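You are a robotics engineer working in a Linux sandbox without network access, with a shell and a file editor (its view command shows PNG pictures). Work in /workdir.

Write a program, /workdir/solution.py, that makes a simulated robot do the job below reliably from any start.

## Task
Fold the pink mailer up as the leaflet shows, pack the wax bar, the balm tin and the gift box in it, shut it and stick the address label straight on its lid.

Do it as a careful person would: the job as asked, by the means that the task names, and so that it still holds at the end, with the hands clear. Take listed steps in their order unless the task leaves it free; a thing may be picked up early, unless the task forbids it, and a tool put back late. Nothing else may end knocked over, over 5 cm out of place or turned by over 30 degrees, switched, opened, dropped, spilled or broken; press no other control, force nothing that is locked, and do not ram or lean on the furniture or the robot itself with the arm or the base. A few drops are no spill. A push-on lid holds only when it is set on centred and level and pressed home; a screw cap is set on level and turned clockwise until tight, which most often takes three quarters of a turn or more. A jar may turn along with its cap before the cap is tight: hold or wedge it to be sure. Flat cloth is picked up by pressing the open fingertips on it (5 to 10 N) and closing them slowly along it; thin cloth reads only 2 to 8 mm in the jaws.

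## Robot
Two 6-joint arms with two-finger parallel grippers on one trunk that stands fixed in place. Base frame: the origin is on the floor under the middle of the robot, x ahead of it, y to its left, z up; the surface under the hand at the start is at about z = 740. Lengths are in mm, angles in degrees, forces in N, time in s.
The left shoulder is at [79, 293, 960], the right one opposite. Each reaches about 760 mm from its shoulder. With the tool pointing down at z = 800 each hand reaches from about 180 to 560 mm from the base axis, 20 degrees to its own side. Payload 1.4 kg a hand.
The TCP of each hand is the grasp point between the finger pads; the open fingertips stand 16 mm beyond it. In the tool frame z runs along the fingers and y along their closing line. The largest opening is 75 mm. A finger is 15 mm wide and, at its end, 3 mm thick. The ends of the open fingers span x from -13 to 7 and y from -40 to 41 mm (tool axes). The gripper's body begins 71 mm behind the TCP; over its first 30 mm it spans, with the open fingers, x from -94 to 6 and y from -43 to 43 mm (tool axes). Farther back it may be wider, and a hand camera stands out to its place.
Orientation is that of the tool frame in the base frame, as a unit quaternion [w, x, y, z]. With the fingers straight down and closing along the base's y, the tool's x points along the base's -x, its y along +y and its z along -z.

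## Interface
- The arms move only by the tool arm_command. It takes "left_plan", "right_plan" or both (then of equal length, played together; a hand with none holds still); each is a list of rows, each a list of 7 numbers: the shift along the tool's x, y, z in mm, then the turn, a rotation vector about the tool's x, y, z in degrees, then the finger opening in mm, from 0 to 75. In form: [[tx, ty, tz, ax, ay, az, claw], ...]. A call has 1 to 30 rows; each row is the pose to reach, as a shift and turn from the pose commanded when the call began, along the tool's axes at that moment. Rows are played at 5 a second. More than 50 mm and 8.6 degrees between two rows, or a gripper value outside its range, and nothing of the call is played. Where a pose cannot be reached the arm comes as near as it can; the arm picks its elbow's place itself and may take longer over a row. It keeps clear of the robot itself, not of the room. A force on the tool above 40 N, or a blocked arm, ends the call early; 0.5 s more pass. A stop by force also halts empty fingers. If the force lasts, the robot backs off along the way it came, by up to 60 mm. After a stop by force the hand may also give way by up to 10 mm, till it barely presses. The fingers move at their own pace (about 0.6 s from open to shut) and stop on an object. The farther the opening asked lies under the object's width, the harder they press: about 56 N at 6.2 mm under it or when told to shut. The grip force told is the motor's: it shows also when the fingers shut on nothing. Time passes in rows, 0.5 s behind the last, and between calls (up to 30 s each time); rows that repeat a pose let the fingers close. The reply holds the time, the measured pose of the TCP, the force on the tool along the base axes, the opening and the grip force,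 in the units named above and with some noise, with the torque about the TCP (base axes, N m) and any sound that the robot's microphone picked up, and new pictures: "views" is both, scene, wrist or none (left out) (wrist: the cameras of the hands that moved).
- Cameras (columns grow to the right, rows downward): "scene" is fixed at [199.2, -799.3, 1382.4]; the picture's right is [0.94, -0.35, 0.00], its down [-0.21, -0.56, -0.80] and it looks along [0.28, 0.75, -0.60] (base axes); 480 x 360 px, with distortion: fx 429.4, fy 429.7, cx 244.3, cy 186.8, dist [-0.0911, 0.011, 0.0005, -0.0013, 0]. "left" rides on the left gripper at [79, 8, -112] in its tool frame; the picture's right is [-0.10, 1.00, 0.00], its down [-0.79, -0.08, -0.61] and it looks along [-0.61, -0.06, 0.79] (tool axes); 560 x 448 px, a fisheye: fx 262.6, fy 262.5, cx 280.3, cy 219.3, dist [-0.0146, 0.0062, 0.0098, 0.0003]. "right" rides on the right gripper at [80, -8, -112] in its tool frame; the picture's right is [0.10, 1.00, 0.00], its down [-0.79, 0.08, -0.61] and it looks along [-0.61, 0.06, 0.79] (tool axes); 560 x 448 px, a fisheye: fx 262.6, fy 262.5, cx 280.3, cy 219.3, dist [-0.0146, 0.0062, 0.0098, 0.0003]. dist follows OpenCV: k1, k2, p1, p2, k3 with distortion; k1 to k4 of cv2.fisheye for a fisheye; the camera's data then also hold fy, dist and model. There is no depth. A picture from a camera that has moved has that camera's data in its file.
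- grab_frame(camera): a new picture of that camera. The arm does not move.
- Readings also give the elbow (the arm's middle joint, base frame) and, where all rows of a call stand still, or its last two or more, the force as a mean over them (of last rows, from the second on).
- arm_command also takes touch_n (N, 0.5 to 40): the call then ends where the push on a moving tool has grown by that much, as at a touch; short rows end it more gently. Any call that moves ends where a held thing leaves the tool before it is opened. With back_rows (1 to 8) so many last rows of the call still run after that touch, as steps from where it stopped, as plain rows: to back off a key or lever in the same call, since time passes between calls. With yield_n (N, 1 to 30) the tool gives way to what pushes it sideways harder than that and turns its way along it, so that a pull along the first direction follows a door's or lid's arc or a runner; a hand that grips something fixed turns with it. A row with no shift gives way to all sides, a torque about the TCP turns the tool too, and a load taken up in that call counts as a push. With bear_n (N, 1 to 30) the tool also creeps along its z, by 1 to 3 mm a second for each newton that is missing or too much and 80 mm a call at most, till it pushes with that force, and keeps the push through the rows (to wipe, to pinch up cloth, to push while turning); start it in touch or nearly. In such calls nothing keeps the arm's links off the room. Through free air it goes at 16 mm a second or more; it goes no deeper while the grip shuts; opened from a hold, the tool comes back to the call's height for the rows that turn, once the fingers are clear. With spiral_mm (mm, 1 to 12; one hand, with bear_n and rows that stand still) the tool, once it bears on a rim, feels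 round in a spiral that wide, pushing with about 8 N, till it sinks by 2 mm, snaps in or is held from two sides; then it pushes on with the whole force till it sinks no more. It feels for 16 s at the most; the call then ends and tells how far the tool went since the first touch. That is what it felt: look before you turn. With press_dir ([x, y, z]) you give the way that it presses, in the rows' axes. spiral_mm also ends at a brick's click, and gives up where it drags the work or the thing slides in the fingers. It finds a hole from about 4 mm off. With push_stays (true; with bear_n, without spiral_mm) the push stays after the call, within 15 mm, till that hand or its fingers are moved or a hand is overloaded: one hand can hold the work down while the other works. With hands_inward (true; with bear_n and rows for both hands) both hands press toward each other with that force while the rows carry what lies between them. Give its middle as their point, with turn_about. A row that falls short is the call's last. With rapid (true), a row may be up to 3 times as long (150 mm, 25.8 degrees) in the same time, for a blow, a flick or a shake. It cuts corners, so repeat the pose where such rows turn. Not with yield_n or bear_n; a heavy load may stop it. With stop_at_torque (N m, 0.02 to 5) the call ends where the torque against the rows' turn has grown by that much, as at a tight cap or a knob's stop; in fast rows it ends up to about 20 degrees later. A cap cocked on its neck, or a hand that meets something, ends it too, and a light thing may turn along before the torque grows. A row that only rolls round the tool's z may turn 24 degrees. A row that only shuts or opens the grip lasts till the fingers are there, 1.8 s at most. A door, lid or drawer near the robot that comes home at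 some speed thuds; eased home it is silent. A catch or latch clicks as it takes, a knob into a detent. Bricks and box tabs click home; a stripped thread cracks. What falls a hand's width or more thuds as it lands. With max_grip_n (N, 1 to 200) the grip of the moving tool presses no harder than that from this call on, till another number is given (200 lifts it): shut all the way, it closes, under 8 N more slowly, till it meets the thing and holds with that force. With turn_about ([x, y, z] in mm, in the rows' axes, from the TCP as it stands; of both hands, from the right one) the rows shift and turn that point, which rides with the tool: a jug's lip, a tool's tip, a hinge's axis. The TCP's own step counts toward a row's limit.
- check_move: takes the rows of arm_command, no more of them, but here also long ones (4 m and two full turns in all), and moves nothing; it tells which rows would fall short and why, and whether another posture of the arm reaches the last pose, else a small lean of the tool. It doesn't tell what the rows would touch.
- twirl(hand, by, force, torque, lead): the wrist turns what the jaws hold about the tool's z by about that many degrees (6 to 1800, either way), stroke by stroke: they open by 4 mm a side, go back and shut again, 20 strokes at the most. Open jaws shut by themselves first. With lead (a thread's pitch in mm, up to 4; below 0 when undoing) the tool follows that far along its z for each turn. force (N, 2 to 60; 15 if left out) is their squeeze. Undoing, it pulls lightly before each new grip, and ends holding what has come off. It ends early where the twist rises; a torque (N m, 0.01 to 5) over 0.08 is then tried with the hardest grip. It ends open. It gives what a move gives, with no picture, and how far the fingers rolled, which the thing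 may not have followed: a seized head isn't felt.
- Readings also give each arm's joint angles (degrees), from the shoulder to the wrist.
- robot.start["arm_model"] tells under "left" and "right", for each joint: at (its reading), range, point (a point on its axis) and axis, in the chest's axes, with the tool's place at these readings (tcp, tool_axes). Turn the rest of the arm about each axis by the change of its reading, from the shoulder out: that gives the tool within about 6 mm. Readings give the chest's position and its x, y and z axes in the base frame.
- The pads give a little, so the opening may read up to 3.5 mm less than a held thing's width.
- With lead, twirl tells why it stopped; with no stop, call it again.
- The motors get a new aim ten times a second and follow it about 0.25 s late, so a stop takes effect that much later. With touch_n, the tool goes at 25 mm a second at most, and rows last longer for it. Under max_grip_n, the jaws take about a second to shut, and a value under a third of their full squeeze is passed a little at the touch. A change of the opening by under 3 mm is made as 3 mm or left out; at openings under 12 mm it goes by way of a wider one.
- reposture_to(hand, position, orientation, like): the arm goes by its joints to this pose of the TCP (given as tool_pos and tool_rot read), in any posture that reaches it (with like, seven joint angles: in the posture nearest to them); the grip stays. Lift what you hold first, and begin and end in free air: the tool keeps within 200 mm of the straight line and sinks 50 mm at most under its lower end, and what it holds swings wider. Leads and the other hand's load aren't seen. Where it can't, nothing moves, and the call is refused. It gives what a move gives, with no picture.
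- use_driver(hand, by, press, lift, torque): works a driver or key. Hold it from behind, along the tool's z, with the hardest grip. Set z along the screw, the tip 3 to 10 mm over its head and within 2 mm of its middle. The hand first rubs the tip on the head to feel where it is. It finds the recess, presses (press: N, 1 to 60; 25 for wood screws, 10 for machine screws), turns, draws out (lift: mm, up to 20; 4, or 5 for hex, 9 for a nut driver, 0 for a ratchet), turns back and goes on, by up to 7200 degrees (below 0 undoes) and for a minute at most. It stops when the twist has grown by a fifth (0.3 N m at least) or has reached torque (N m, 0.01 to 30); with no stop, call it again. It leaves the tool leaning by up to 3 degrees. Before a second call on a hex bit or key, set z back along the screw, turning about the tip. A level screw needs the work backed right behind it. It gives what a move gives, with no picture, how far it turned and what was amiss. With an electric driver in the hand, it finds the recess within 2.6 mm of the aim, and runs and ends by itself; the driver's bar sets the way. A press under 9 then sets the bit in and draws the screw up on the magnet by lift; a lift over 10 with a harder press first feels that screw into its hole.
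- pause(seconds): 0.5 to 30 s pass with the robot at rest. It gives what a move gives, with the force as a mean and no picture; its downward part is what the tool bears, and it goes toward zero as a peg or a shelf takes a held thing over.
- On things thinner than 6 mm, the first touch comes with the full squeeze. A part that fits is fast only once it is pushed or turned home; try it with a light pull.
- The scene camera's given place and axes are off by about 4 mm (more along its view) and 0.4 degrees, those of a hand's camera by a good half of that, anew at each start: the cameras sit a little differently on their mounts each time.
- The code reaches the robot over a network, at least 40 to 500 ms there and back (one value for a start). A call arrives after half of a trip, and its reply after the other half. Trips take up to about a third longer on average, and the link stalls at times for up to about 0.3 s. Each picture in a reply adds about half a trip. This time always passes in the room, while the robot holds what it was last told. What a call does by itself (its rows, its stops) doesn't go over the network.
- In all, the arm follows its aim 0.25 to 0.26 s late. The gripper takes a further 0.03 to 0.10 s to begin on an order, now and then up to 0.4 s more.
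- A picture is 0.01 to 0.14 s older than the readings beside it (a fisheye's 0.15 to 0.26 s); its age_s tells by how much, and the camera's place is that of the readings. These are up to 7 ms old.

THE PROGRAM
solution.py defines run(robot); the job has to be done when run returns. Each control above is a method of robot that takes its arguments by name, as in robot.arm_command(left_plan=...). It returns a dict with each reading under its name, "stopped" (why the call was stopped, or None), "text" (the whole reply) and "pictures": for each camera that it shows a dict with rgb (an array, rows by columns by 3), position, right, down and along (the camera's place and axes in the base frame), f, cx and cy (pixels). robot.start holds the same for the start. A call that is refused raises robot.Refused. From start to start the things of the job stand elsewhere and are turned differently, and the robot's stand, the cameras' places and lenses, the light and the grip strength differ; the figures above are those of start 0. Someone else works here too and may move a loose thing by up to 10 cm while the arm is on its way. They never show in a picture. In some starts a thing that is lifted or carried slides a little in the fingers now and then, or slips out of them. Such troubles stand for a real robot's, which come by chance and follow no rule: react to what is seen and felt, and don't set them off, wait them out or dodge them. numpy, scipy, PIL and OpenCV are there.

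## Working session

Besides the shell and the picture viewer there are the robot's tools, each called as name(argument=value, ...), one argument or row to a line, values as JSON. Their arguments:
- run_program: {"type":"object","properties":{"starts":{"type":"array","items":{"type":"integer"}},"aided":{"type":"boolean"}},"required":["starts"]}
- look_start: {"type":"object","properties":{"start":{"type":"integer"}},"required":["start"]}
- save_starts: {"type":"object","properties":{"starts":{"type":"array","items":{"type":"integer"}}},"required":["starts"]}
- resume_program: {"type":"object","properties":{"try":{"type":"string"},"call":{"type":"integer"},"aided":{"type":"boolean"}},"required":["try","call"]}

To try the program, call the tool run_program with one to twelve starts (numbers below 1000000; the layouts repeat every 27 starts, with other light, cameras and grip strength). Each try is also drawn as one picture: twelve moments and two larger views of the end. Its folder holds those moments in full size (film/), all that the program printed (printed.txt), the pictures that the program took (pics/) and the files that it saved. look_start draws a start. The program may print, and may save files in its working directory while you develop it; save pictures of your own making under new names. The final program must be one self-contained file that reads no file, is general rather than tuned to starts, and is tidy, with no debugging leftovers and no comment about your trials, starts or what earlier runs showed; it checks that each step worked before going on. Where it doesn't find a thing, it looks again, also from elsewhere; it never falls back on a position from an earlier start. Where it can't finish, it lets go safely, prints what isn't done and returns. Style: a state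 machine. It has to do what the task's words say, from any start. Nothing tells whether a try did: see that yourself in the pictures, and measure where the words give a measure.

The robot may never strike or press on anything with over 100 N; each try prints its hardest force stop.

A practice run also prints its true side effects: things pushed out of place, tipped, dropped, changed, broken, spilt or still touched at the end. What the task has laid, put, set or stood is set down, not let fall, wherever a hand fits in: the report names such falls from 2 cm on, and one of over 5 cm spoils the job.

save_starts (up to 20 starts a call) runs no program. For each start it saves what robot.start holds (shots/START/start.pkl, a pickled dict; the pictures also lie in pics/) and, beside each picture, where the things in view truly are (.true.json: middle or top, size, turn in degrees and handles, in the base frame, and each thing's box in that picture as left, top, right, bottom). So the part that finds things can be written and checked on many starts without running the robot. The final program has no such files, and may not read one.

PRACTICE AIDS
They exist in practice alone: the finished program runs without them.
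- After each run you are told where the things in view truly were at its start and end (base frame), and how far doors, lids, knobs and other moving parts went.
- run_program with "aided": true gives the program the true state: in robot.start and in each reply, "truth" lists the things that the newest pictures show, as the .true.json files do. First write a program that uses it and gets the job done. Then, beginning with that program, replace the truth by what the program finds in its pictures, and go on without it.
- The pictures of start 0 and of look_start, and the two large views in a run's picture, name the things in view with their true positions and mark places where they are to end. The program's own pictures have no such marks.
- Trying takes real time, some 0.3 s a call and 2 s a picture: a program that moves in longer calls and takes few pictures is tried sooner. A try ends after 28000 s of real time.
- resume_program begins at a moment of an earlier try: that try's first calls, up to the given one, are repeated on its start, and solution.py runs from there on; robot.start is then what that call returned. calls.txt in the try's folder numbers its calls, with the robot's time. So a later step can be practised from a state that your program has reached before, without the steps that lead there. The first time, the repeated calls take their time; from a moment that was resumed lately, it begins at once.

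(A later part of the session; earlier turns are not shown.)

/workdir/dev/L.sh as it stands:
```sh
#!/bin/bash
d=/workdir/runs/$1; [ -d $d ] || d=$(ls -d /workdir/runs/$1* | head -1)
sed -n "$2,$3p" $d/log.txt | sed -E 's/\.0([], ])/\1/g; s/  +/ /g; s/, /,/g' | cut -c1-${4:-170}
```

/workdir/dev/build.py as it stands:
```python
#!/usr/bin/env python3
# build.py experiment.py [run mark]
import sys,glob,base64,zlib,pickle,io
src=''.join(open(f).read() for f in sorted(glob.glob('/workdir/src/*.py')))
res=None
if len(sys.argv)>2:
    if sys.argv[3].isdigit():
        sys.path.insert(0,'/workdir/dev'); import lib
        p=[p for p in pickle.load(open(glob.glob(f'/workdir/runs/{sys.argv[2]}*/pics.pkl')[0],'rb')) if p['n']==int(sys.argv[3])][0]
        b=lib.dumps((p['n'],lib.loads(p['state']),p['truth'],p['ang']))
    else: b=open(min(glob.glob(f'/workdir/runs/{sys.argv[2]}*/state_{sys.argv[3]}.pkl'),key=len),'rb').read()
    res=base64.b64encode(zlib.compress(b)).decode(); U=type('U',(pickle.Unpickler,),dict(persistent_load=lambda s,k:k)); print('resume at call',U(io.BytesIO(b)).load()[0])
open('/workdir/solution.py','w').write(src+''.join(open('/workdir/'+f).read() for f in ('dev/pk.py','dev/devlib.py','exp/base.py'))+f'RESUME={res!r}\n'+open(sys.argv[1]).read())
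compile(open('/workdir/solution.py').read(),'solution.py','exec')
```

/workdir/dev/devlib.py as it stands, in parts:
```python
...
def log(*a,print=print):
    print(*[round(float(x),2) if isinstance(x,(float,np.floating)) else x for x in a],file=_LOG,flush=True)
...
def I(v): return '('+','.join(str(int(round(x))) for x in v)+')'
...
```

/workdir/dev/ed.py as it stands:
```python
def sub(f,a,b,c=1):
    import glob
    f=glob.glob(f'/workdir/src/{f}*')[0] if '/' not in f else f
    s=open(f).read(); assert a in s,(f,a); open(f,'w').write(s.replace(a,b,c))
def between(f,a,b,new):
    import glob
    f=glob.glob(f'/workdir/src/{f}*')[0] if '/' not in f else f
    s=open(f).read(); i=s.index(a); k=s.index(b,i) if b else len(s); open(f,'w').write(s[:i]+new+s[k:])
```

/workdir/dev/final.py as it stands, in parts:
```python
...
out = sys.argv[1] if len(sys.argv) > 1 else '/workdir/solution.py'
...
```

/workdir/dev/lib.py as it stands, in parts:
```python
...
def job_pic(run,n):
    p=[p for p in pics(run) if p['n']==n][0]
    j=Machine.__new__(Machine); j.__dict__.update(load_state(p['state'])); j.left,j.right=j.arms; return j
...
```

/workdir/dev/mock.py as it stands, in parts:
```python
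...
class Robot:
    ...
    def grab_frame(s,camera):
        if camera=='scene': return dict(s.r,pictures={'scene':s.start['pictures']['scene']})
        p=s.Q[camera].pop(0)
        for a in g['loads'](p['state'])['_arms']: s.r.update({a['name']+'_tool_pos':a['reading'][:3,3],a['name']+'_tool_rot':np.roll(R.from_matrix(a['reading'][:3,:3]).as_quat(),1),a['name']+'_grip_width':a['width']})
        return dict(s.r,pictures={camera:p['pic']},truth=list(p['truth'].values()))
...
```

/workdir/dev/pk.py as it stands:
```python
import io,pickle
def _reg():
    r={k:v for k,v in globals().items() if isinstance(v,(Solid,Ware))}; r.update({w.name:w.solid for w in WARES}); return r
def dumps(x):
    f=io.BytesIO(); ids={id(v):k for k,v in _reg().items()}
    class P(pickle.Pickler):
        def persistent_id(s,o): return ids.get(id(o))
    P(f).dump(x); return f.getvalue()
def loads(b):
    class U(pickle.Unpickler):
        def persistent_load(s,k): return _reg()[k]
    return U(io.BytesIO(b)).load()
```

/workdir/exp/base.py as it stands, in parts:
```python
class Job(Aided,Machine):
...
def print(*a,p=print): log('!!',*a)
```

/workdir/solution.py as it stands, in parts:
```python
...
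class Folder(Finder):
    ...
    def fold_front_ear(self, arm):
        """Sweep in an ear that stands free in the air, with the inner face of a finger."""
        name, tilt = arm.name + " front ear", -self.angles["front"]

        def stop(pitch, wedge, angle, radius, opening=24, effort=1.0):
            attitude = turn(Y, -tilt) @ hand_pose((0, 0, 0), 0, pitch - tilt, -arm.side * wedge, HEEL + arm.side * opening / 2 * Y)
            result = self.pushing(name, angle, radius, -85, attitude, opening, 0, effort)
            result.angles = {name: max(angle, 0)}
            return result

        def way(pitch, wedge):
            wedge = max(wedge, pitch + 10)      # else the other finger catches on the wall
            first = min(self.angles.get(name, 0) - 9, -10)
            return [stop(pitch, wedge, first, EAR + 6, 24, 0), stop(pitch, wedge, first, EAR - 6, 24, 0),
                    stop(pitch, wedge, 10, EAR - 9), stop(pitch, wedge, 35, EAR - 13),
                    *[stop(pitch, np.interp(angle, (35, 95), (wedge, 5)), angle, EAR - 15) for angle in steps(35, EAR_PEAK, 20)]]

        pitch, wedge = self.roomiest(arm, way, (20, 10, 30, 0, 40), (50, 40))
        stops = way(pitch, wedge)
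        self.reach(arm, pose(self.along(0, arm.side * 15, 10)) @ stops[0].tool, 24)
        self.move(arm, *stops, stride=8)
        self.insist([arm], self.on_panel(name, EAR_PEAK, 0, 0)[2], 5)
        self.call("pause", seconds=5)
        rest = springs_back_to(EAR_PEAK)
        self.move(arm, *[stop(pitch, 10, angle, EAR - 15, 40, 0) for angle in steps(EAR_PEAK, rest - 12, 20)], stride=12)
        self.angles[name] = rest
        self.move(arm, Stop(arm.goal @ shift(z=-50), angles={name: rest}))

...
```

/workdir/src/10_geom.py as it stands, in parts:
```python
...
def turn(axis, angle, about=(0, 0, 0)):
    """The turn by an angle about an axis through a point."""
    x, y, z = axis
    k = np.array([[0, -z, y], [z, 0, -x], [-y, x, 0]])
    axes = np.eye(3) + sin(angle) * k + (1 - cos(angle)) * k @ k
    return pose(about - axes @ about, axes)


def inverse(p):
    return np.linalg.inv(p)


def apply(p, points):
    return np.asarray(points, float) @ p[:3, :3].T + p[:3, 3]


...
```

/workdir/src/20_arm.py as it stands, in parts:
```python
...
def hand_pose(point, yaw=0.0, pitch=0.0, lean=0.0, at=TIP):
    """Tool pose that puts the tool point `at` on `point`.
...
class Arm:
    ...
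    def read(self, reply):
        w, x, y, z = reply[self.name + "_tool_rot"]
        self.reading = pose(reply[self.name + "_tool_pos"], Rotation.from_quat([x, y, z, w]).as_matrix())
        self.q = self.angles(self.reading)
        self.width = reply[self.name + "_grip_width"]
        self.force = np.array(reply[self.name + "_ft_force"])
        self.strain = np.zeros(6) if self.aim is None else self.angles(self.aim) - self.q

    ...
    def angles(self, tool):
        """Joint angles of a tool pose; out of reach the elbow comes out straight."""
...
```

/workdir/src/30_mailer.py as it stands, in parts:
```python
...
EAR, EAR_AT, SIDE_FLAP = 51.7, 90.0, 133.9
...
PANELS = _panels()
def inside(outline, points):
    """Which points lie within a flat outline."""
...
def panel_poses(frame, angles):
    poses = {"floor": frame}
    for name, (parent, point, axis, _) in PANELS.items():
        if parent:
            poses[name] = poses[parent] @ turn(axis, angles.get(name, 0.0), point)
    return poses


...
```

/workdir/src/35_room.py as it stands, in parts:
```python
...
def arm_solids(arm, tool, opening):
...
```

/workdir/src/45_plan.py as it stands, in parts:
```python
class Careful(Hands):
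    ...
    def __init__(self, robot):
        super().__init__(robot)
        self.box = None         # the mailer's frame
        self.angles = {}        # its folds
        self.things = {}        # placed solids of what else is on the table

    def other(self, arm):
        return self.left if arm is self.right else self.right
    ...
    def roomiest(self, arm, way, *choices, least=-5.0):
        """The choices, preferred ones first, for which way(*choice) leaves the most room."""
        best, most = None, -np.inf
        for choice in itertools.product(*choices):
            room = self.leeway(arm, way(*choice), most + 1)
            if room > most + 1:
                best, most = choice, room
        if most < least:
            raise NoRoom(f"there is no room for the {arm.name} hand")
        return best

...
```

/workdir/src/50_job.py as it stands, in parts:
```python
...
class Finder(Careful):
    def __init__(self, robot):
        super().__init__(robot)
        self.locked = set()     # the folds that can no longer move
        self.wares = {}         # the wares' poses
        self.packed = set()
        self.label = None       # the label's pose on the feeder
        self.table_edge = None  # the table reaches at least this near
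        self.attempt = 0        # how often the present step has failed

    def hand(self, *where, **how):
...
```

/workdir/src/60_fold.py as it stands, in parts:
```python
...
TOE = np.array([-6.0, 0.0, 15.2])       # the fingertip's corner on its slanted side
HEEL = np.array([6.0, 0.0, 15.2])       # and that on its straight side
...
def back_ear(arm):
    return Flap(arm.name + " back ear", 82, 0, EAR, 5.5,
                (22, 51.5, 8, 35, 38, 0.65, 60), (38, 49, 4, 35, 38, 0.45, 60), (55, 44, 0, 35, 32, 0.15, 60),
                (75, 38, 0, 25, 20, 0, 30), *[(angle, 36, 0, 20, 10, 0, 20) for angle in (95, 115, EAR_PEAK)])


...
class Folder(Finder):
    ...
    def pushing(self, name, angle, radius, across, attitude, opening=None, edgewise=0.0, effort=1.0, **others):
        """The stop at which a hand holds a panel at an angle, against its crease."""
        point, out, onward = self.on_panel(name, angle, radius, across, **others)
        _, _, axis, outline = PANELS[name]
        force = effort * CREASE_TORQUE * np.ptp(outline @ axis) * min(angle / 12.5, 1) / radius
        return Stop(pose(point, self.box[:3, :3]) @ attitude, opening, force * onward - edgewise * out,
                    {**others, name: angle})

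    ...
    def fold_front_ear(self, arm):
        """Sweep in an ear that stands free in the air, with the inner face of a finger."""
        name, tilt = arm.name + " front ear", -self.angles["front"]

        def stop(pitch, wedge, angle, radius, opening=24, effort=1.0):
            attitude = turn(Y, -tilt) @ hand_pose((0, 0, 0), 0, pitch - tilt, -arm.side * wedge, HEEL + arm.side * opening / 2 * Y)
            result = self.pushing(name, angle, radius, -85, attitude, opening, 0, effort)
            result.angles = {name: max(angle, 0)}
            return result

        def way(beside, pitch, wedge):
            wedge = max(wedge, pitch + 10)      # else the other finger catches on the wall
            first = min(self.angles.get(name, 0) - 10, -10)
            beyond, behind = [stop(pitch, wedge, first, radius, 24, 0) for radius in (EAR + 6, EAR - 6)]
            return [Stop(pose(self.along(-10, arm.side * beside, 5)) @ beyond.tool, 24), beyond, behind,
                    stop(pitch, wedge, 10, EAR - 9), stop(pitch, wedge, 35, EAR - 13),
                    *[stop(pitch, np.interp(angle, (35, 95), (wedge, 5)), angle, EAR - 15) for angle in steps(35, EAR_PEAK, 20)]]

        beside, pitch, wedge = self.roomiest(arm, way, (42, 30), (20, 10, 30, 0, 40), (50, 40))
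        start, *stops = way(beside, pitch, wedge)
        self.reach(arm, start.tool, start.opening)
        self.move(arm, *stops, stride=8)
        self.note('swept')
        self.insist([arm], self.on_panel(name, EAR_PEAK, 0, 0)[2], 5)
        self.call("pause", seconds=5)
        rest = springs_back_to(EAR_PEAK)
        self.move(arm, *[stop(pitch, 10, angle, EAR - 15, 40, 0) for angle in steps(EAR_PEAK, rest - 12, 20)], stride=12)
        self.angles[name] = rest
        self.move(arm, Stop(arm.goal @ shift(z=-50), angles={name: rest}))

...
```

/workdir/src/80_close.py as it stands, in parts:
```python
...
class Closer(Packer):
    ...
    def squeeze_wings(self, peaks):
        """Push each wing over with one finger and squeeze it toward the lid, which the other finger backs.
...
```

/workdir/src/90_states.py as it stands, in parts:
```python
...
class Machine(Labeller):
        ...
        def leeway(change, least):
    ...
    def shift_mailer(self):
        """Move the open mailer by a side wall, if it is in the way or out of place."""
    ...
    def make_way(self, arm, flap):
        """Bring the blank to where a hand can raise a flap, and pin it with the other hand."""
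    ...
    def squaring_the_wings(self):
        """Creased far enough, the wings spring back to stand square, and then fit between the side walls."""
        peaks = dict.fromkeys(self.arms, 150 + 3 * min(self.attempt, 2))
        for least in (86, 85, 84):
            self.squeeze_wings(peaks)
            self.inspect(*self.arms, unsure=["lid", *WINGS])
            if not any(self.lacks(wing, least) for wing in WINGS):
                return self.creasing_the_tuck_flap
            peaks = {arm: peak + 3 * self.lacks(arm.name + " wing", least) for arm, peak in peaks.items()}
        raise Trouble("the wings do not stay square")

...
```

```bash
cd /workdir && cat src/80_close*
```

```text
# ---------------------------------------------------------------- shutting the lid

WINGS = ["left wing", "right wing"]
TUCKED = 118        # the fold at which the fingers keep hold of the ridge of lid and tuck flap


class Closer(Packer):

    def riding(self, name, upright, reference, **angles):
        """Carry a hand's pose along with a panel, from the reference folds to others."""
        before = panel_poses(pose(), {"back": 90, **reference})[name]
        return panel_poses(self.box, {**self.angles, **angles})[name] @ inverse(before) @ upright

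    def crease_tuck(self, arm, peak=122):
        """Take the tuck flap between the fingers, turn it forward, and push the lid back under it."""
        def stop(slant, angle, askew=0, opening=0, lid=self.angles["lid"]):
            upright = hand_pose((HALF_DEPTH, arm.side * 35, 205), -arm.side * 90, slant)
            upright = turn(-Y, askew, (HALF_DEPTH, 0, 222)) @ upright
            return Stop(self.riding("tuck", upright, {}, tuck=angle, lid=lid), opening, angles={"tuck": angle, "lid": lid})

        def way(slant):
            first = stop(slant, tuck, askew, 46)
            return [Stop(first.tool @ shift(z=-45), 46), first, stop(slant, tuck, askew, 24),
                    stop(slant, tuck + askew / 2, askew / 2, 14), stop(slant, tuck + askew, 0, 5),
                    *[stop(slant, angle, lid=lid) for angle, lid in ((55, -5), (75, -10), (95, -22), (peak, 80 - peak))]]

        tuck = self.angles.get("tuck", 0)
        askew = max(43 - tuck, 0)
        slant, = self.roomiest(arm, way, (30, 20, 40, 10))
        stops = way(slant)
        self.reach(arm, stops[0].tool, 46)
        self.move(arm, *stops[1:3], stride=10)
        self.move(arm, *stops[3:], stride=4, twist=4, max_grip_n=45)
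        self.call("pause", seconds=3)
        self.note('turned')
        self.move(arm, *[stop(slant, angle, lid=lid) for angle, lid in ((100, -24), (78, -4), (66, 9), (68, 2))], stride=5)
        self.angles.update(lid=-2, tuck=71)
        self.let_go(arm, 40, 55)
        self.note('tuck')

    def turn_wings(self, peak=114):
        """Take both wings by their faces, draw the lid upright by them, and turn them in one after the other."""
        def stop(arm, wing, lid, askew=0, opening=0):
            name = arm.name + " wing"
            upright = hand_pose((HALF_DEPTH - 38, arm.side * LID_HALF_WIDTH, 138), 0, 54)
            upright = turn(arm.side * Z, askew, (HALF_DEPTH - 50, arm.side * LID_HALF_WIDTH, 0)) @ upright
            return Stop(self.riding(name, upright, {name: 90}, lid=lid, **{name: wing}), opening, -2 * Z * (lid > 0),
                        {name: wing, "lid": lid})

        def both(*rows, **options):
            self.together({arm: [stop(arm, *row) for row in rows] for arm in self.arms}, **options)

        lid, rest = self.angles["lid"], springs_back_to(peak)
        for arm in self.arms:
            self.reach(arm, stop(arm, 0, lid, 40).tool @ shift(z=-40), 44)
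        both((0, lid, 40, 44), (0, lid, 40, 20), stride=10)
        self.note('astride')
        both((18, lid, 22, 12), (36, lid, 6, 5), (45, lid), (45, 0), (45, 10), stride=4, twist=4, max_grip_n=25)
        for arm, idle in zip(self.arms, (45, rest)):
            self.together({arm: [stop(arm, wing, 10) for wing in (65, 80, 97, *[peak] * 15, 97, 80, rest)],
                           self.other(arm): [stop(self.other(arm), idle, 10)] * 21}, stride=4, twist=4)
            self.note('turned')
        both((rest, 0), stride=6)
        self.angles.update(dict.fromkeys(WINGS, rest), lid=0)
        self.together({arm: [Stop(arm.goal, 24)] * 3 + [arm.goal @ shift(z=-45)] for arm in self.arms})

    def squeeze_wings(self, peaks):
        """Push each wing over with one finger and squeeze it toward the lid, which the other finger backs.

        The fingers end beyond the wing's edge, so that their opening alone sets its angle.
        """
        def stop(arm, wing, radius, spare, force=0.0):
            ahead = min(radius, WING) * sin(wing) - CARD / 2 * cos(wing) + max(spare - 6, 0)
            opening, aside = ahead + CARD / 2 + min(spare, 6), LID_HALF_WIDTH + radius * cos(wing) + CARD / 2 * sin(wing)
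            upright = hand_pose((HALF_DEPTH - ahead + opening / 2, arm.side * aside, 142), -arm.side * 90, 72, 0, TOE)
            return Stop(self.riding("lid", upright, {}), opening, self.along(0, -arm.side * force, 0),
                        {arm.name + " wing": wing, "lid": self.angles["lid"]})

        firsts = {arm: stop(arm, min(self.angles[arm.name + " wing"], 80), 42, 6) for arm in self.arms}
        for arm, first in firsts.items():
            self.reach(arm, first.tool @ shift(z=-35), first.opening)
        self.together({arm: [first, stop(arm, 90, 42, 6, 2), stop(arm, 110, 45, 3, 2)] for arm, first in firsts.items()}, stride=4)
        self.steer({arm: [stop(arm, *row, 2) for row in ((124, 51, 2), (134, 58, 1), (peak - 7, 62, 0), (peak, 61, 0))]
                    for arm, peak in peaks.items()}, max_grip_n=25)
        self.call("pause", seconds=4)
        self.note('squeezed')
        self.together({arm: [stop(arm, 140, 66, 16), stop(arm, 120, 70, 20), stop(arm, 90, 56, 14),
                             stop(arm, 90, 56, 14).tool @ shift(z=-50)] for arm in self.arms}, stride=5)
        self.angles.update(dict.fromkeys(WINGS, 88))

    def lid_force(self, point, lid, lid_effort, tuck_effort):
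        """The force at a point on the tuck flap that bends the creases of both lid and tuck."""
        levers = [np.cross(self.along(0, -1, 0), point - self.on_panel("lid", lid, radius, 0)[0]) for radius in (0, LID_DEPTH)]
        return np.linalg.pinv(levers) @ [lid_effort, tuck_effort] * CREASE_TORQUE * 2 * LID_HALF_WIDTH

    def take_wall(self, arm):
        """Hold the mailer down by the front end of a side wall, clear of the lid's flaps."""
        grasp = self.hand((-24, arm.side * 89.8, 55), 0, 54)
        self.reach(arm, pose(self.along(-10, 0, 45)) @ grasp, 36)
        self.move(arm, grasp, stride=8)
        self.grip(arm, 0, max_grip_n=45)
        self.holds(arm, "wall", 6, 12)
        self.press(arm, -9 * Z)

    def pinch_ridge(self, arm):
        """Slide the fingers over the ridge: one pushes the tuck flap under the lid, which the other backs."""
        def stop(lean, pitch, part, spare, forward):
            angle, tilt, radius = tuck + part * (TUCKED - tuck), lid + forward * np.clip(45 - lid, 0, 21), 43 - 4 * part
            lean += 18 * (part - 1) - max(lid + 3 * part, 0)
            opening = min((radius * sin(angle) + CARD / 2 + spare) / cos(lean + tilt), 74)
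            point = self.on_panel("tuck", angle, radius, arm.side * 14, lid=tilt)[0]
            attitude = turn(Y, lean) @ hand_pose((0, 0, 0), -arm.side * 90, pitch, 0, HEEL - arm.side * opening / 2 * Y)
            return Stop(pose(point, self.box[:3, :3]) @ attitude, opening,
                        part * self.lid_force(point, tilt, 0.45, 0.55), {"lid": tilt, "tuck": angle})

        def way(lean, pitch):
            return [stop(lean, pitch, *row) for row in (
                (0, 22, 0), (0.25, 22, 0.3), (0.5, 16, 0.45), (0.75, 4, 0.55), (0.9, 0, 0.75), (1, 0, 1))]

        lid, tuck = self.angles["lid"], self.angles["tuck"]
        stops = way(*self.roomiest(arm, way, (22, 17, 12), (46, 42, 50)))
        self.reach(arm, shift(z=30) @ stops[0].tool, stops[0].opening)
        self.steer({arm: [Stop(shift(z=8) @ stops[0].tool), *stops[:4]]}, max_grip_n=25)
        self.angles.update(stops[3].angles)
        self.track(["lid", "tuck"])
        if self.angles["tuck"] < 86:
            raise Trouble("the finger does not fold the tuck flap")
        self.steer({arm: stops[4:]})
        self.angles.update(stops[-1].angles)

    def with_lid(self, tool, lid, *push, opening=None):
        """The stop of a hand that rides with the lid to another angle."""
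        hinge, _, onward = self.on_panel("lid", lid, 0, 0)
        return Stop(turn(self.along(0, -1, 0), lid - self.angles["lid"], hinge + CARD / 2 * onward) @ tool, opening,
                    self.along(*push), {"lid": lid})

    def lower_ridge(self, arm):
        """Bring the pinched flap down behind the front wall, by sight."""
        for _ in range(10):
            expected = self.angles["lid"]
            self.track(["lid", "tuck"])
            lid, tuck = self.angles["lid"], self.angles["tuck"]
            if tuck < 96 or lid < expected - 18:
                break
            if lid > 63:
                return
            if tuck < 110 and lid < 57:
                self.grip(arm, max(arm.opening - 3, 33))
            else:
                self.move(arm, *[self.with_lid(arm.goal, angle, 2, 0, -4.2) for angle in steps(lid, 45 if lid < 35 else 67, 8)],
                          stride=3, twist=2)
                self.angles["lid"] = 45 if lid < 35 else 65
            self.note('lower')
        raise Trouble("the tuck flap does not come along with the fingers")

    def push_home(self, arm):
        """Draw one finger up off the flap while the other pushes the lid shut."""
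        def stop(part, spread, lid, ahead, down):
            opening = min(arm.opening + spread, 74)
            result = self.with_lid(pose(fingertip), lid, ahead, 0, -down, opening=opening)
            axes = (turn(self.along(0, 1, 0), part * (lean + 12)) @ arm.goal)[:3, :3]
            result.tool = pose(result.tool[:3, 3], axes) @ pose(-HEEL - arm.side * opening / 2 * Y)
            return result

        fingertip = apply(arm.tool, HEEL + arm.side * arm.width / 2 * Y)
        lean, lid = arm.side * np.degrees(np.arcsin(arm.goal[2, 1])), self.angles["lid"]
        self.move(arm, stop(0.2, 9, lid + 1, 0, 4), stop(0.45, 22, lid + 2, -1.5, 4), stop(0.7, 30, lid + 5, -2, 4.5),
                  stop(1, 30, 80, -2, 5), stop(1, 30, 90, -1, 8), stride=3, twist=2)
        self.note('home')
        self.bear_on_lid(arm)

    def bear_on_lid(self, arm):
        """Keep the lid down until its crease has set."""
        self.press(arm, -10 * Z)
        self.call("pause", seconds=4)
        self.note('shut')
        self.angles.update(lid=90, tuck=89)
        self.unpin(arm, rise=70)

    def press_lid(self, arm):
        attitude = hand_pose((0, 0, 0), -arm.side * 60, 30, 0, HEEL)
        stops = [self.pushing("lid", angle, 88, arm.side * 10, attitude, 0, 0, effort)
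                 for angle, effort in ((self.angles["lid"] - 8, 0), (76, 1), (83, 1.5), (90, 2))]
        self.reach(arm, shift(z=20) @ stops[0].tool, 0)
        self.move(arm, *stops, stride=4)
        self.bear_on_lid(arm)
```

```bash
cd /workdir && cat > exp/x.py <<'E'
def experiment(j):
    r=j.robot; a=j.right
    j.make_way(a,back_ear(a))
    log({k:round(v) for k,v in j.angles.items() if abs(v)>1})
    class J(Job):
        def move(j,arm,*stops,**k):
            for s in stops:
                Job.move(j,arm,s,**k); r.grab_frame(camera='left'); r.grab_frame(camera='scene'); B=inverse(j.box); w=arm.width*arm.side
                log(f'[{r.n}]',*[f'{r.ang[k]:.1f}' for k in('front','right front ear')],'heel',I(apply(B@a.tool,HEEL+w/2*Y)),'goal',I(apply(B@a.goal,HEEL+w/2*Y)),'other',I(apply(B@a.tool,HEEL-w/2*Y)),I(apply(B@a.tool,TOE-w/2*Y)),I(B[:3,:3]@a.force),w)
        def insist(j,*a): 1/0
    j.__class__=J
    j.fold_front_ear(a)
E
python3 dev/build.py exp/x.py 151_start3034 folding_the_right_ears; for r in runs/148_* runs/151_*; do echo $r $(grep -B40 -m1 swept $r/log.txt | grep -o "seen.* front=[0-9]*/[0-9]*" | tail -1 | sed -E 's/sh.* f/f/; s/  +/ /g') $(grep -m1 swept $r/log.txt | grep -oE "RFE=[-0-9]*|r \(.*\) \(.*\) F"); done
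```

```text
resume at call 97
runs/148_start1002 seen (420,-69,-5) [ 1.2 0.4 -0.3] front=86/85 RFE=140 r (-30,-52,34) (-5,2,0) F
runs/148_start1012 seen (414,-10,0) [ 2. 1.9 -0.2] front=88/86 RFE=142 r (-30,-51,33) (-6,3,-1) F
runs/148_start1013 seen (374,-9,5) [ 1.2 2.2 -0.2] front=83/82 RFE=144 r (-32,-51,34) (-6,3,-1) F
runs/148_start1014 seen (419,0,-2) [ 2.2 2.5 -0.3] front=84/82 RFE=142 r (-33,-51,35) (-7,2,-1) F
runs/148_start1015 seen (474,-13,4) [ 1.4 3.4 -0.2] front=83/81 RFE=141 r (-31,-52,35) (-5,2,-1) F
runs/148_start1016 seen (424,2,4) [ 0. 1.6 -0.2] front=88/87 RFE=141 r (-30,-51,33) (-6,3,-1) F
runs/148_start1017 seen (454,-82,3) [ 1.1 2.2 -0.1] front=85/84 RFE=146 r (-33,-50,33) (-7,4,-2) F
runs/148_start1018 seen (430,-7,3) [0.5 1.4 0.1] front=91/82 RFE=139 r (-29,-53,31) (-7,1,-1) F
runs/148_start1019 seen (416,60,3) [ 1.1 2. -0.1] front=86/84 RFE=142 r (-31,-51,34) (-6,3,-1) F
runs/148_start1020 seen (419,-117,10) [ 1. 1.7 -0.1] front=87/87 RFE=143 r (-33,-52,31) (-9,2,-2) F
runs/148_start1021 seen (411,-95,4) [ 2.1 2.3 -0.2] front=87/87 RFE=143 r (-33,-52,33) (-9,2,0) F
runs/148_start1022 seen (402,4,1) [ 1.4 1.2 -0. ] front=82/80 RFE=141 r (-32,-50,35) (-4,3,-1) F
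runs/151_start3025 seen (436,-35,4) [1.4 2.4 0. ] front=83/82 RFE=-0 r (-36,-46,32) (-10,8,-3) F
runs/151_start3026 seen (383,-76,-4) [ 1.3 1.7 -0.1] front=87/86 RFE=142 r (-30,-52,34) (-6,2,1) F
runs/151_start3028 seen (476,-138,6) [1.4 1.5 0. ] front=85/85 RFE=142 r (-34,-53,32) (-9,1,-2) F
runs/151_start3029 seen (463,-87,0) [1.4 1.5 0.1] front=86/85 RFE=0 r (-36,-47,31) (-11,6,-3) F
runs/151_start3031 seen (456,-57,5) [0.5 3.4 0.2] front=84/84 RFE=138 r (-31,-53,33) (-5,0,-2) F
runs/151_start3033 seen (391,57,2) [ 1.7 1.6 -0.1] front=86/86 RFE=1 r (-34,-44,33) (-9,10,-1) F
runs/151_start3034 seen (426,-82,2) [1.2 2. 0.2] front=85/85 RFE=2 r (-36,-48,31) (-10,6,-3) F
runs/151_start3036 seen (399,-45,5) [ 1.1 1.7 -0.1] front=87/87 RFE=1 r (-36,-48,32) (-12,6,-2) F
runs/151_start3041 seen (425,2,4) [ 1.7 1.5 -0.1] front=87/86 RFE=142 r (-31,-50,34) (-6,4,0) F
runs/151_start3043 seen (425,-7,-1) [ 1.5 2.4 -0.2] front=86/84 RFE=142 r (-30,-51,34) (-5,3,0) F
runs/151_start3044 seen (421,66,1) [ 0.3 2.3 -0.2] front=86/85 RFE=141 r (-31,-50,34) (-6,4,-1) F
runs/151_start3045 seen (416,-122,4) [ 0.7 2.5 -0.3] front=84/83 RFE=146 r (-34,-52,32) (-8,1,-3) F
```

resume_program(
  try="151_start3034",
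  call=97,
  aided=true,
)

```text
start 3034: the program ran to its end; ended at 241 s after 33 calls; force stops 0; side effects: order box is still touched; order box right front ear is still touched; order box back is still touched; picture: runs/152_start3034/film.png
truly, at the start (base frame, mm): pink mailer middle [384.0, -99.0, 741.0], turned -93.0 degrees; wax bar middle [452.0, 234.0, 753.0], turned -87.0 degrees; pink mailer inside top [388.0, -99.0, 743.0], turned -93.0 degrees; balm tin middle [364.0, 225.0, 753.0], turned -76.0 degrees; gift box middle [539.0, 242.0, 753.0], turned -80.0 degrees; address label middle [437.0, -414.0, 815.0], turned -97.0 degrees; pink mailer right front ear middle [291.0, -209.0, 741.0], turned to -0.0 degrees (shut 90.0, open 0.0); pink mailer front wall middle [296.0, -94.0, 741.0], turned to 0.0 degrees (shut 90.0, open 0.0); pink mailer right outer wall middle [378.0, -225.0, 741.0], turned to -0.0 degrees (shut 90.0, open 0.0); pink mailer right wall top middle [376.0, -260.0, 741.0], turned to 0.0 degrees (shut 90.0, open 0.0); pink mailer right inner wall middle [374.0, -296.0, 741.0], turned to 0.0 degrees (shut 90.0, open 0.0); pink mailer left inner wall middle [394.0, 98.0, 741.0], turned to 0.0 degrees (shut 90.0, open 0.0); pink mailer left front ear middle [303.0, 21.0, 741.0], turned to -0.0 degrees (shut 90.0, open 0.0); pink mailer left wall top middle [393.0, 63.0, 741.0], turned to 0.0 degrees (shut 90.0, open 0.0); pink mailer right back ear middle [466.0, -218.0, 741.0], turned to 0.0 degrees (shut 90.0, open 0.0); pink mailer back wall middle [473.0, -104.0, 741.0], turned to -0.0 degrees (shut 90.0, open 0.0)
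truly, at the end (base frame, mm): pink mailer middle [425.0, -83.0, 741.0], turned -88.0 degrees; wax bar middle [452.0, 234.0, 753.0], turned -87.0 degrees; pink mailer inside top [429.0, -82.0, 743.0], turned -88.0 degrees; balm tin middle [364.0, 225.0, 753.0], turned -76.0 degrees; gift box middle [539.0, 242.0, 753.0], turned -80.0 degrees; address label middle [437.0, -414.0, 815.0], turned -97.0 degrees; pink mailer right front ear middle [376.0, -153.0, 775.0], turned to 146.1 degrees (shut 90.0, open 0.0); pink mailer front wall middle [360.0, -85.0, 773.0], turned to 75.1 degrees (shut 90.0, open 0.0); pink mailer back wall middle [514.0, -80.0, 741.0], turned to -0.0 degrees (shut 90.0, open 0.0); pink mailer left back ear middle [509.0, 35.0, 742.0], turned to 0.1 degrees (shut 90.0, open 0.0); pink mailer left outer wall middle [421.0, 43.0, 742.0], turned to 0.0 degrees (shut 90.0, open 0.0); pink mailer right outer wall middle [429.0, -209.0, 742.0], turned to 0.0 degrees (shut 90.0, open 0.0); pink mailer left wall top middle [420.0, 79.0, 742.0], turned to 0.1 degrees (shut 90.0, open 0.0); pink mailer right wall top middle [430.0, -244.0, 742.0], turned to 0.0 degrees (shut 90.0, open 0.0); pink mailer lid middle [601.0, -77.0, 742.0], turned to 0.2 degrees (shut 90.0, open 0.0); pink mailer left front ear middle [349.0, 29.0, 770.0], turned to -18.3 degrees (shut 90.0, open 0.0)
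truly, parts that move: pink mailer right front ear turns from 90 (shut) to 0 (open) degrees: -0 at the start, -40.9 to 146.1 on the way, 146.1 at the end; pink mailer front wall turns from 90 (shut) to 0 (open) degrees: 0 at the start, 0 to 150.4 on the way, 75.1 at the end; pink mailer right outer wall turns from 90 (shut) to 0 (open) degrees: -0 at the start, -0 to 0.1 on the way, 0 at the end; pink mailer right wall top turns from 90 (shut) to 0 (open) degrees: 0 at the start, 0 to 0.1 on the way, 0 at the end; pink mailer right inner wall turns from 90 (shut) to 0 (open) degrees: 0 at the start, -0.1 to 0 on the way, -0.1 at the end; pink mailer left inner wall turns from 90 (shut) to 0 (open) degrees: 0 at the start, 0 to 0 on the way, -0 at the end; pink mailer left front ear turns from 90 (shut) to 0 (open) degrees: -0 at the start, -40.9 to -0 on the way, -18.3 at the end; pink mailer left wall top turns from 90 (shut) to 0 (open) degrees: 0 at the start, 0 to 0.1 on the way, 0.1 at the end
```

```bash
cd /workdir && cp bak/final_149.py solution.py; dev/L.sh 152 1 16 200
```

```text
 place [420. -82. 0. 18. 18.]
[102] seen (425,-82,2) [0.6 2.2 0. ] sh1.00 front=85/85 LFE=-18/-18 RFE=-18/-18
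{'front': 85,'left front ear': -18,'right front ear': -18}
[106] 77.9 -19.9 heel (-103,-165,30) goal (-87,-140,27) other (-85,-150,29) (-78,-158,33) (-3,-4,6) -23.8
[109] 76.5 -24.1 heel (-109,-164,30) goal (-82,-129,28) other (-91,-149,27) (-83,-158,32) (-5,-7,6) -23.8
[112] 82.8 48.6 heel (-39,-148,37) goal (-53,-132,30) other (-20,-133,39) (-13,-141,43) (0,-2,1) -24.4
[115] 83.1 59.1 heel (-23,-117,36) goal (-38,-123,32) other (-4,-101,39) (3,-110,43) (-2,-2,2) -24.4
[118] 83.3 75.8 heel (-19,-106,36) goal (-30,-112,32) other (-5,-86,38) (4,-93,42) (-3,-1,0) -24.4
[121] 83.3 90.9 heel (-17,-94,36) goal (-24,-101,33) other (-9,-71,38) (2,-75,42) (0,-2,1) -24.4
[124] 82.9 109.1 heel (-19,-80,36) goal (-22,-88,33) other (-17,-56,37) (-6,-57,41) (-2,-2,1) -24.4
[127] 80.5 128.5 heel (-25,-70,34) goal (-25,-76,33) other (-23,-46,35) (-12,-47,39) (0,-2,1) -24.4
[130] 75.2 146.1 heel (-39,-63,31) goal (-32,-65,32) other (-37,-39,32) (-26,-40,35) (1,0,0) -24.4
[130] swept [425,-83,741] 2 0 front=75.2 LFE=-18 RFE=146 | l (46,31,3) (-5,-2,-5) F(1,0,25) w60 r (-32,-51,33) (-7,2,-1) F(1,0,0) w24
 self.insist([arm],self.on_panel(name,EAR_PEAK,0,0)[2],5)
 File "solution.py",line 2863,in insist
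 def insist(j,*a): 1/0
```

```bash
cd /workdir && cp bak/src_149/60_fold.py src/60_fold.py && cat > /tmp/e.py <<'E'
exec(open('/workdir/dev/lib.py').read())
def pen(j,arm,tool,op):
    # least x-distance (along the ear's normal) of each finger's points from the ear or wall, where they overlap it
    P=panel_poses(j.box,j.angles); out={}
    for n,(so,at) in arm_solids(arm,tool,op).items():
        if not n.startswith(('tip','fin')): continue
        pts=so.points; rng=np.random.default_rng(0); a=rng.integers(len(pts),size=(3000,2)); t=rng.random((3000,1)); p=apply(at,pts[a[:,0]]*t+pts[a[:,1]]*(1-t))
        outer=(apply(inverse(tool)@at,so.middle)[1]*arm.side>0); best=99
        for k in ('front',arm.name+' front ear'):
            q=apply(inverse(P[k]),p); m=inside(PANELS[k][3],q[:,:2]).astype(bool)
            if m.any(): best=min(best,(-q[m,2] if outer else q[m,2]-3).min())
        out[outer]=min(out.get(outer,99),best)
    return round(out[True]),round(out[False])
for run,n in (('148_start1020',184),('151_start3034',102)):
    j=job_pic(run,n); arm=j.right if j.left.holding else j.left
    name, tilt = arm.name + " front ear", -j.angles["front"]; print(run,tilt,j.angles[name])
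    def stop(pitch, wedge, angle, radius, opening=24, effort=1.0):
        attitude = turn(Y, -tilt) @ hand_pose((0, 0, 0), 0, pitch - tilt, -arm.side * wedge, HEEL + arm.side * opening / 2 * Y)
        return j.pushing(name, angle, radius, -85, attitude, opening, 0, effort)
    first=j.angles[name]-9
    for pw in ((10,50),(20,50),(30,50),(40,50),(20,40),(30,40),(30,60),(40,60),(40,70)):
        print(pw,[(op,pen(j,arm,stop(*pw,first,EAR+6,op).tool,op),pen(j,arm,stop(*pw,first,EAR-6,op).tool,op)) for op in (24,36,48)],round(j.leeway(arm,[stop(*pw,first,EAR-6,36)])))
E
python3 /tmp/e.py
```

```text
148_start1020 -74.38595342956476 -12.159679842179747
(10, 50) [(24, (99, 2), (-2, 4)), (36, (99, 9), (-2, 11)), (48, (99, 17), (-2, 19))] 12
(20, 50) [(24, (99, 0), (-2, 2)), (36, (99, 7), (-2, 9)), (48, (99, 15), (-2, 17))] 7
(30, 50) [(24, (99, -4), (-2, -3)), (36, (99, 3), (-2, 5)), (48, (99, 10), (-2, 12))] -13
(40, 50) [(24, (16, -9), (-2, -7)), (36, (16, -2), (-2, -1)), (48, (16, 5), (-2, 6))] -36
(20, 40) [(24, (99, -4), (-6, -2)), (36, (99, 2), (-6, 4)), (48, (99, 7), (-6, 9))] 12
(30, 40) [(24, (99, -8), (-6, -7)), (36, (99, -3), (-6, -1)), (48, (99, 2), (-6, 4))] 8
(30, 60) [(24, (99, 0), (1, 2)), (36, (99, 9), (1, 11)), (48, (99, 18), (1, 19))] -43
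(40, 60) [(24, (14, -4), (1, -2)), (36, (14, 5), (1, 6)), (48, (14, 13), (1, 15))] -67
(40, 70) [(24, (12, 1), (3, 3)), (36, (12, 11), (3, 12)), (48, (12, 21), (3, 22))] -96
151_start3034 -84.79448169942808 -18.38356661311177
(10, 50) [(24, (99, -2), (-4, -1)), (36, (99, 4), (-4, 6)), (48, (99, 10), (-4, 12))] 12
(20, 50) [(24, (99, -7), (-4, -5)), (36, (99, -1), (-4, 1)), (48, (99, 5), (-4, 8))] 10
(30, 50) [(24, (99, -12), (-4, -11)), (36, (99, -6), (-4, -5)), (48, (99, -1), (-4, 2))] 4
(40, 50) [(24, (17, -18), (-2, -18)), (36, (17, -13), (-2, -13)), (48, (17, -10), (-2, -4))] 0
(20, 40) [(24, (99, -11), (-10, -10)), (36, (99, -7), (-10, -5)), (48, (99, -3), (-10, -1))] 5
(30, 40) [(24, (99, -17), (-7, -16)), (36, (99, -13), (-7, -12)), (48, (99, -10), (-7, -6))] 3
(30, 60) [(24, (15, -7), (0, -5)), (36, (15, 1), (0, 2)), (48, (15, 8), (0, 12))] 10
(40, 60) [(24, (15, -12), (0, -12)), (36, (15, -6), (0, -6)), (48, (15, 2), (0, 5))] 3
(40, 70) [(24, (13, -7), (2, -6)), (36, (13, 2), (2, 3)), (48, (13, 11), (2, 12))] 8
```

```bash
cd /workdir && cat > /tmp/ed1.py <<'E'
exec(open('dev/ed.py').read())
sub('60','''            first = min(self.angles.get(name, 0) - 9, -10)
            return [stop(pitch, wedge, first, EAR + 6, 24, 0), stop(pitch, wedge, first, EAR - 6, 24, 0),
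                    stop(pitch, wedge, 10, EAR - 9), stop''','''            first = min(self.angles.get(name, 0) - 10, -10)
            return [stop(pitch, wedge, first, EAR + 6, 40, 0), stop(pitch, wedge, first, EAR - 6, 40, 0),
                    stop(pitch, wedge, 10, EAR - 9), stop''')
sub('60','''@ stops[0].tool, 24)
        self.move(arm, *stops, stride=8)''','''@ stops[0].tool, stops[0].opening)
        self.move(arm, *stops, stride=8)''')
sub('60','Sweep in an ear that stands free in the air, with the inner face of a finger.','Straddle an ear that stands free in the air, and sweep it in with the inner face of a finger.')
sub('50','''        self.attempt = 0        # how often the present step has failed
''','')
sub('45','''        self.things = {}        # placed solids of what else is on the table
''','''        self.things = {}        # placed solids of what else is on the table
        self.attempt = 0        # how often the present step has failed
''')
sub('45','if most < least:','if most < least - 2 * self.attempt:')
sub('90','''        for least in (86, 85, 84):
            self.squeeze_wings(peaks)
''','''        for least in (86, 85, 84):
            self.shift_mailer()
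            self.squeeze_wings(peaks)
''')
E
python3 /tmp/ed1.py; dev/L.sh 151_start3044 1 13 150; dev/L.sh 151_start3029 138 160 170; grep -h -B3 -A3 "force" runs/151_start3043/log.txt runs/151_start3028/log.txt | cut -c1-190;  cat src/70_pack*
```

```text
blank [390. 64. 740.] 0 0.91
calibrated 18 3.56 [387. 71.2 740. ] -1.8 [-1.2 1.6 0. 0. 0. -0.1]

!! Trouble while finding the mailer: the pictures of the blank do not agree.
== mark finding_the_mailer 44 t 71.8
blank [394. 60. 740.] -3 0.92
calibrated 18 3.26 [387.2 70.8 740. ] -1.94 [-1.3 1.6 0. 0. 0. 0. ]

!! Trouble while finding the mailer: the pictures of the blank do not agree.
== mark finding_the_mailer+ 88 t 145.1
blank [394. 60. 740.] -3 0.92
calibrated 18 0.93 [386.8 71.4 740. ] -2 [-1. 2.3 0. 0. 0. -0.5]
stand [718.6 -11.3] -14 0.61
[355] down | l (15,-3,11) (-2,1,3) F(0,-1,5) w45
 ! 356 left hand out of reach,approached as far as the arm can: row 1 (row 1: the arm can't take that pose from this posture; short by 0 mm and 5 degrees)
 at wax (13,-3,4) 0.92 1 [-2. -1.6 1.1 0. ] 0
== mark packing1 360 t 831.8
 at balm (23,263,4) 0.91 1 [ 1.5 -1.5 0.6 0. ] 0
 at balm (22,263,4) 0.9 1 [ 1.1 -1.7 0.9 0. ] 0
[367] gripped front=89.4 | l (19,264,8) (-2,1,-2) F(-1,0,0) w51
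 ! 368 stopped in row 8 (left hand): the held thing left the tool; the commanded pose is now the measured one

!! Trouble while packing: the arm was stopped: stopped in row 8 (left hand): the held thing left the tool; the commanded pose is now the measured one.
[377] seen (420,-7,0) [-1.9 -1.3 0. ] sh0.99 
== mark packing1+ 377 t 860.6
[379] seen (420,-7,0) [-1.7 -0.7 0.1] sh0.99 
 place [420. -10. 0. 18. 18.]
 at wax (13,-3,4) 0.92 0.97 [-2.9 -0.4 1.1 0.7] 0
 at balm (31,270,4) 0.91 1 [ 0.9 -1.9 0.6 0. ] 0
 at balm (30,270,4) 0.91 1 [ 0.4 -1.8 0.9 0. ] 0
[388] gripped | l (28,270,9) (0,0,-1) F(1,0,0) w51
[390] seen (422,-7,0) [ 0.7 -0.6 -0.3] sh0.99 
[395] seen (422,-8,0) [ 0.1 -1.7 -0.2] sh0.99 
 at balm (3,49,93) [-0.7 0. 2.5 -0. 0.1 0. ] 0.83 [ 0.2 -1.9 -0.2 -0. ] 0
[399] lowered | l (4,57,11) (1,2,-1) F(0,0,1) w51
 ware balm (3,54,17) 1
  ! 291 stopped in row 8 (left hand): the held thing left the tool; the commanded pose is now the measured one
[300] pinched LT=76 LI=104 | l (35,93,22) (1,4,2) F(-2,1,32) w9
  ! 301 heard: click, click
  ! 301 stopped in row 1 (left hand): the force on the tool passed its limit at 40 N (the readings are from after the stop); the commanded pose is now the measured one
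[306] 4 front=87.7 LT=91 LI=88 | l (35,88,21) (1,1,1) F(-1,1,26) w19
[315] seen (421,-7,-2) [ 0.8 -0.1 -0.7] sh0.97 LBE=90/90 LO=90/90 LT=90/92 LI=90/88 RFE=84
== mark rolling_the_right_wall 315 t 677.7
--
[333] upright LO=90 LT=7 LI=6 | l (30,88,119) (-1,-2,0) F(-1,2,1) w12
[334] rolled [416.0, -23.0, 741.0] 1.0 0 LFE=89 LT=98 LI=42 | l (32,75,37) (0,-2,1) F(-1,1,3) w44
[336] squared LI=54 | l (30,69,17) (-4,-7,-3) F(2,-3,25) w38
  ! 338 stopped in row 8 (right hand): the force on the tool passed its limit at 40 N (the readings are from after the stop); the commanded pose is now the measured one
  ! 341 heard: click, click
[343] 4 front=87.7 back=87.8 LT=90 LI=89 | l (33,83,21) (-1,-6,1) F(2,-1,24) w16
[352] seen (417,-22,1) [ 0.2 -1.2 -0.5] sh0.96 LFE=90/90 LO=90/90 LT=90/91 LI=90/90


# ---------------------------------------------------------------- packing

class Packer(Folder):

    def lean_lid(self, arm, peak=-55):
        """Bend the upright lid back, out of the wrist's way."""
        def stop(angle, effort):
            attitude = hand_pose((0, 0, 0), -arm.side * 25, 55)
            point, _, onward = self.on_panel("lid", angle, 85, arm.side * 45)
            return Stop(pose(point + (CARD + 4) * onward, self.box[:3, :3]) @ attitude, 0, -effort * onward, {"lid": angle})

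        self.reach(arm, stop(18, 0).tool, 0)
        self.move(arm, stop(2, 0), *[stop(angle, 3) for angle in steps(0, peak, 12)], stride=10)
        self.note('bent')
        self.call("pause", seconds=3)
        self.move(arm, *[stop(angle, 0) for angle in steps(peak, 0, 15)], stride=12)
        self.angles["lid"] = -springs_back_to(-peak)
        self.note('leaning')

    def pick(self, arm, ware):
        def way(spare, angle):
            tool = self.wares[ware] @ turn(Z, angle) @ ware.hold
            return [Stop(shift(z=rise) @ tool, ware.size[1] + spare) for rise in (90, 35, 0)]

        self.things.pop("tray", None)
        del self.things[ware.name]
        yaw, handy = heading(self.wares[ware]), heading(self.box) + ware.yaw if self.in_mailer(ware) else -arm.side * 20
        angles = sorted(range(0, 360, ware.symmetry), key=lambda angle: abs(wrap(yaw + angle - handy)))
        angles = angles[:1] if self.in_mailer(ware) else angles
        spare, angle = self.roomiest(arm, way, (21, 10), angles, least=2 - 2 * self.attempt)
        above, hover, grasp = way(spare, angle)
        self.reach(arm, above.tool, above.opening)
        for viewpoint in (hover.tool, above.tool, above.tool @ shift(y=40), above.tool @ shift(y=-40)):
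            self.move(arm, viewpoint)
            if self.locate([self.sight(arm)], ware) or self.in_mailer(ware):
                break
        else:
            raise Trouble(f"the {ware.name} has gone")
        angle += ware.symmetry * round(wrap(yaw - heading(self.wares[ware])) / ware.symmetry)
        if np.abs(difference(grasp.tool, way(spare, angle)[2].tool)).max() > 20:
            raise Trouble(f"the {ware.name} has been moved")
        self.move(arm, *way(spare, angle)[1:], stride=8)
        self.grip(arm, 0, max_grip_n=20)
        self.note('gripped')
        if abs(arm.width - ware.size[1] + 1) > 4:
            raise Trouble(f"the fingers missed the {ware.name}")
        self.things.pop(ware.name, None)
        arm.held = {ware.name: (ware.solid, inverse(ware.hold))}
        self.move(arm, shift(z=90) @ arm.goal, stride=12)

    def check_load(self, arm, ware):
        """Make sure that the ware is still between the fingers, and see how far it has slid."""
        if arm.width < ware.size[1] - 10:
            raise Slipped(f"the {ware.name} has slipped out")
        held = arm.held[ware.name][1]
        at, share = fit_outline([self.sight(arm)], ware.colour, ware.coloured, arm.tool @ held, (5, 1, 2, 0, 4, 0))
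        self.located(ware, at, difference(arm.tool @ held, at), share)
        if share > 0.3:
            x, _, z = difference(arm.tool @ held, at)[:3]
            arm.held[ware.name] = ware.solid, held @ shift(x * ramp(abs(x), 3, 7), 0, z - np.clip(z / 2, -2, 2))

    def over_place(self, ware, held, rise=0.0, aside=0.0):
        """The pose of a hand that holds a ware over its place, or so much nearer to the wall beside it."""
        x, y = ware.place
        return self.box @ on_table(x, y + aside * round(y / 50), ware.yaw, CARD + rise) @ inverse(held)

    def put(self, arm, ware):
        """Lower a ware along the side wall, clear of its neighbour, then close up to that."""
        def tool(*where):
            return self.over_place(ware, arm.held[ware.name][1], *where)

        self.reach(arm, tool(90))
        self.track()
        self.check_load(arm, ware)
        self.move(arm, tool(80), tool(50), stride=12)
        for aside in (7.5, 12):
            self.move(arm, tool(28, aside), stride=6)
            self.move(arm, tool(5, aside), stride=4)
            self.note('lowered')
            if arm.tool[2, 3] < arm.goal[2, 3] + 6:
                break
        else:
            self.move(arm, tool(50), tool(90), stride=12)
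            raise Trouble(f"the {ware.name} does not get down to the floor")
        self.move(arm, tool(3), Stop(tool(0), push=-2 * Z), stride=3)
        self.note('down')
        self.wares[ware] = arm.tool @ arm.held.pop(ware.name)[1]
        self.grip(arm, ware.size[1] + 4)
        self.move(arm, shift(z=20) @ arm.goal, shift(z=85) @ arm.goal, stride=8)

    def in_mailer(self, ware):
        return (np.abs(difference(self.box, self.wares[ware])[:2]) < (HALF_DEPTH, HALF_WIDTH)).all()

    def count_contents(self, arm):
        """Look into the mailer, and note which wares lie in it clear of the lid's flaps."""
        self.reach(arm, self.reachable(arm, self.hand((0, arm.side * 22, 115), -arm.side * 90, -3)), 75)
        sight, self.packed = self.sight(arm), set()
        for ware in WARES:
            if self.locate([sight], ware) and self.in_mailer(ware):
                del self.things[ware.name]
                if apply(inverse(self.box) @ self.wares[ware], ware.coloured)[:, 0].min() > -47:
                    self.packed.add(ware)
```

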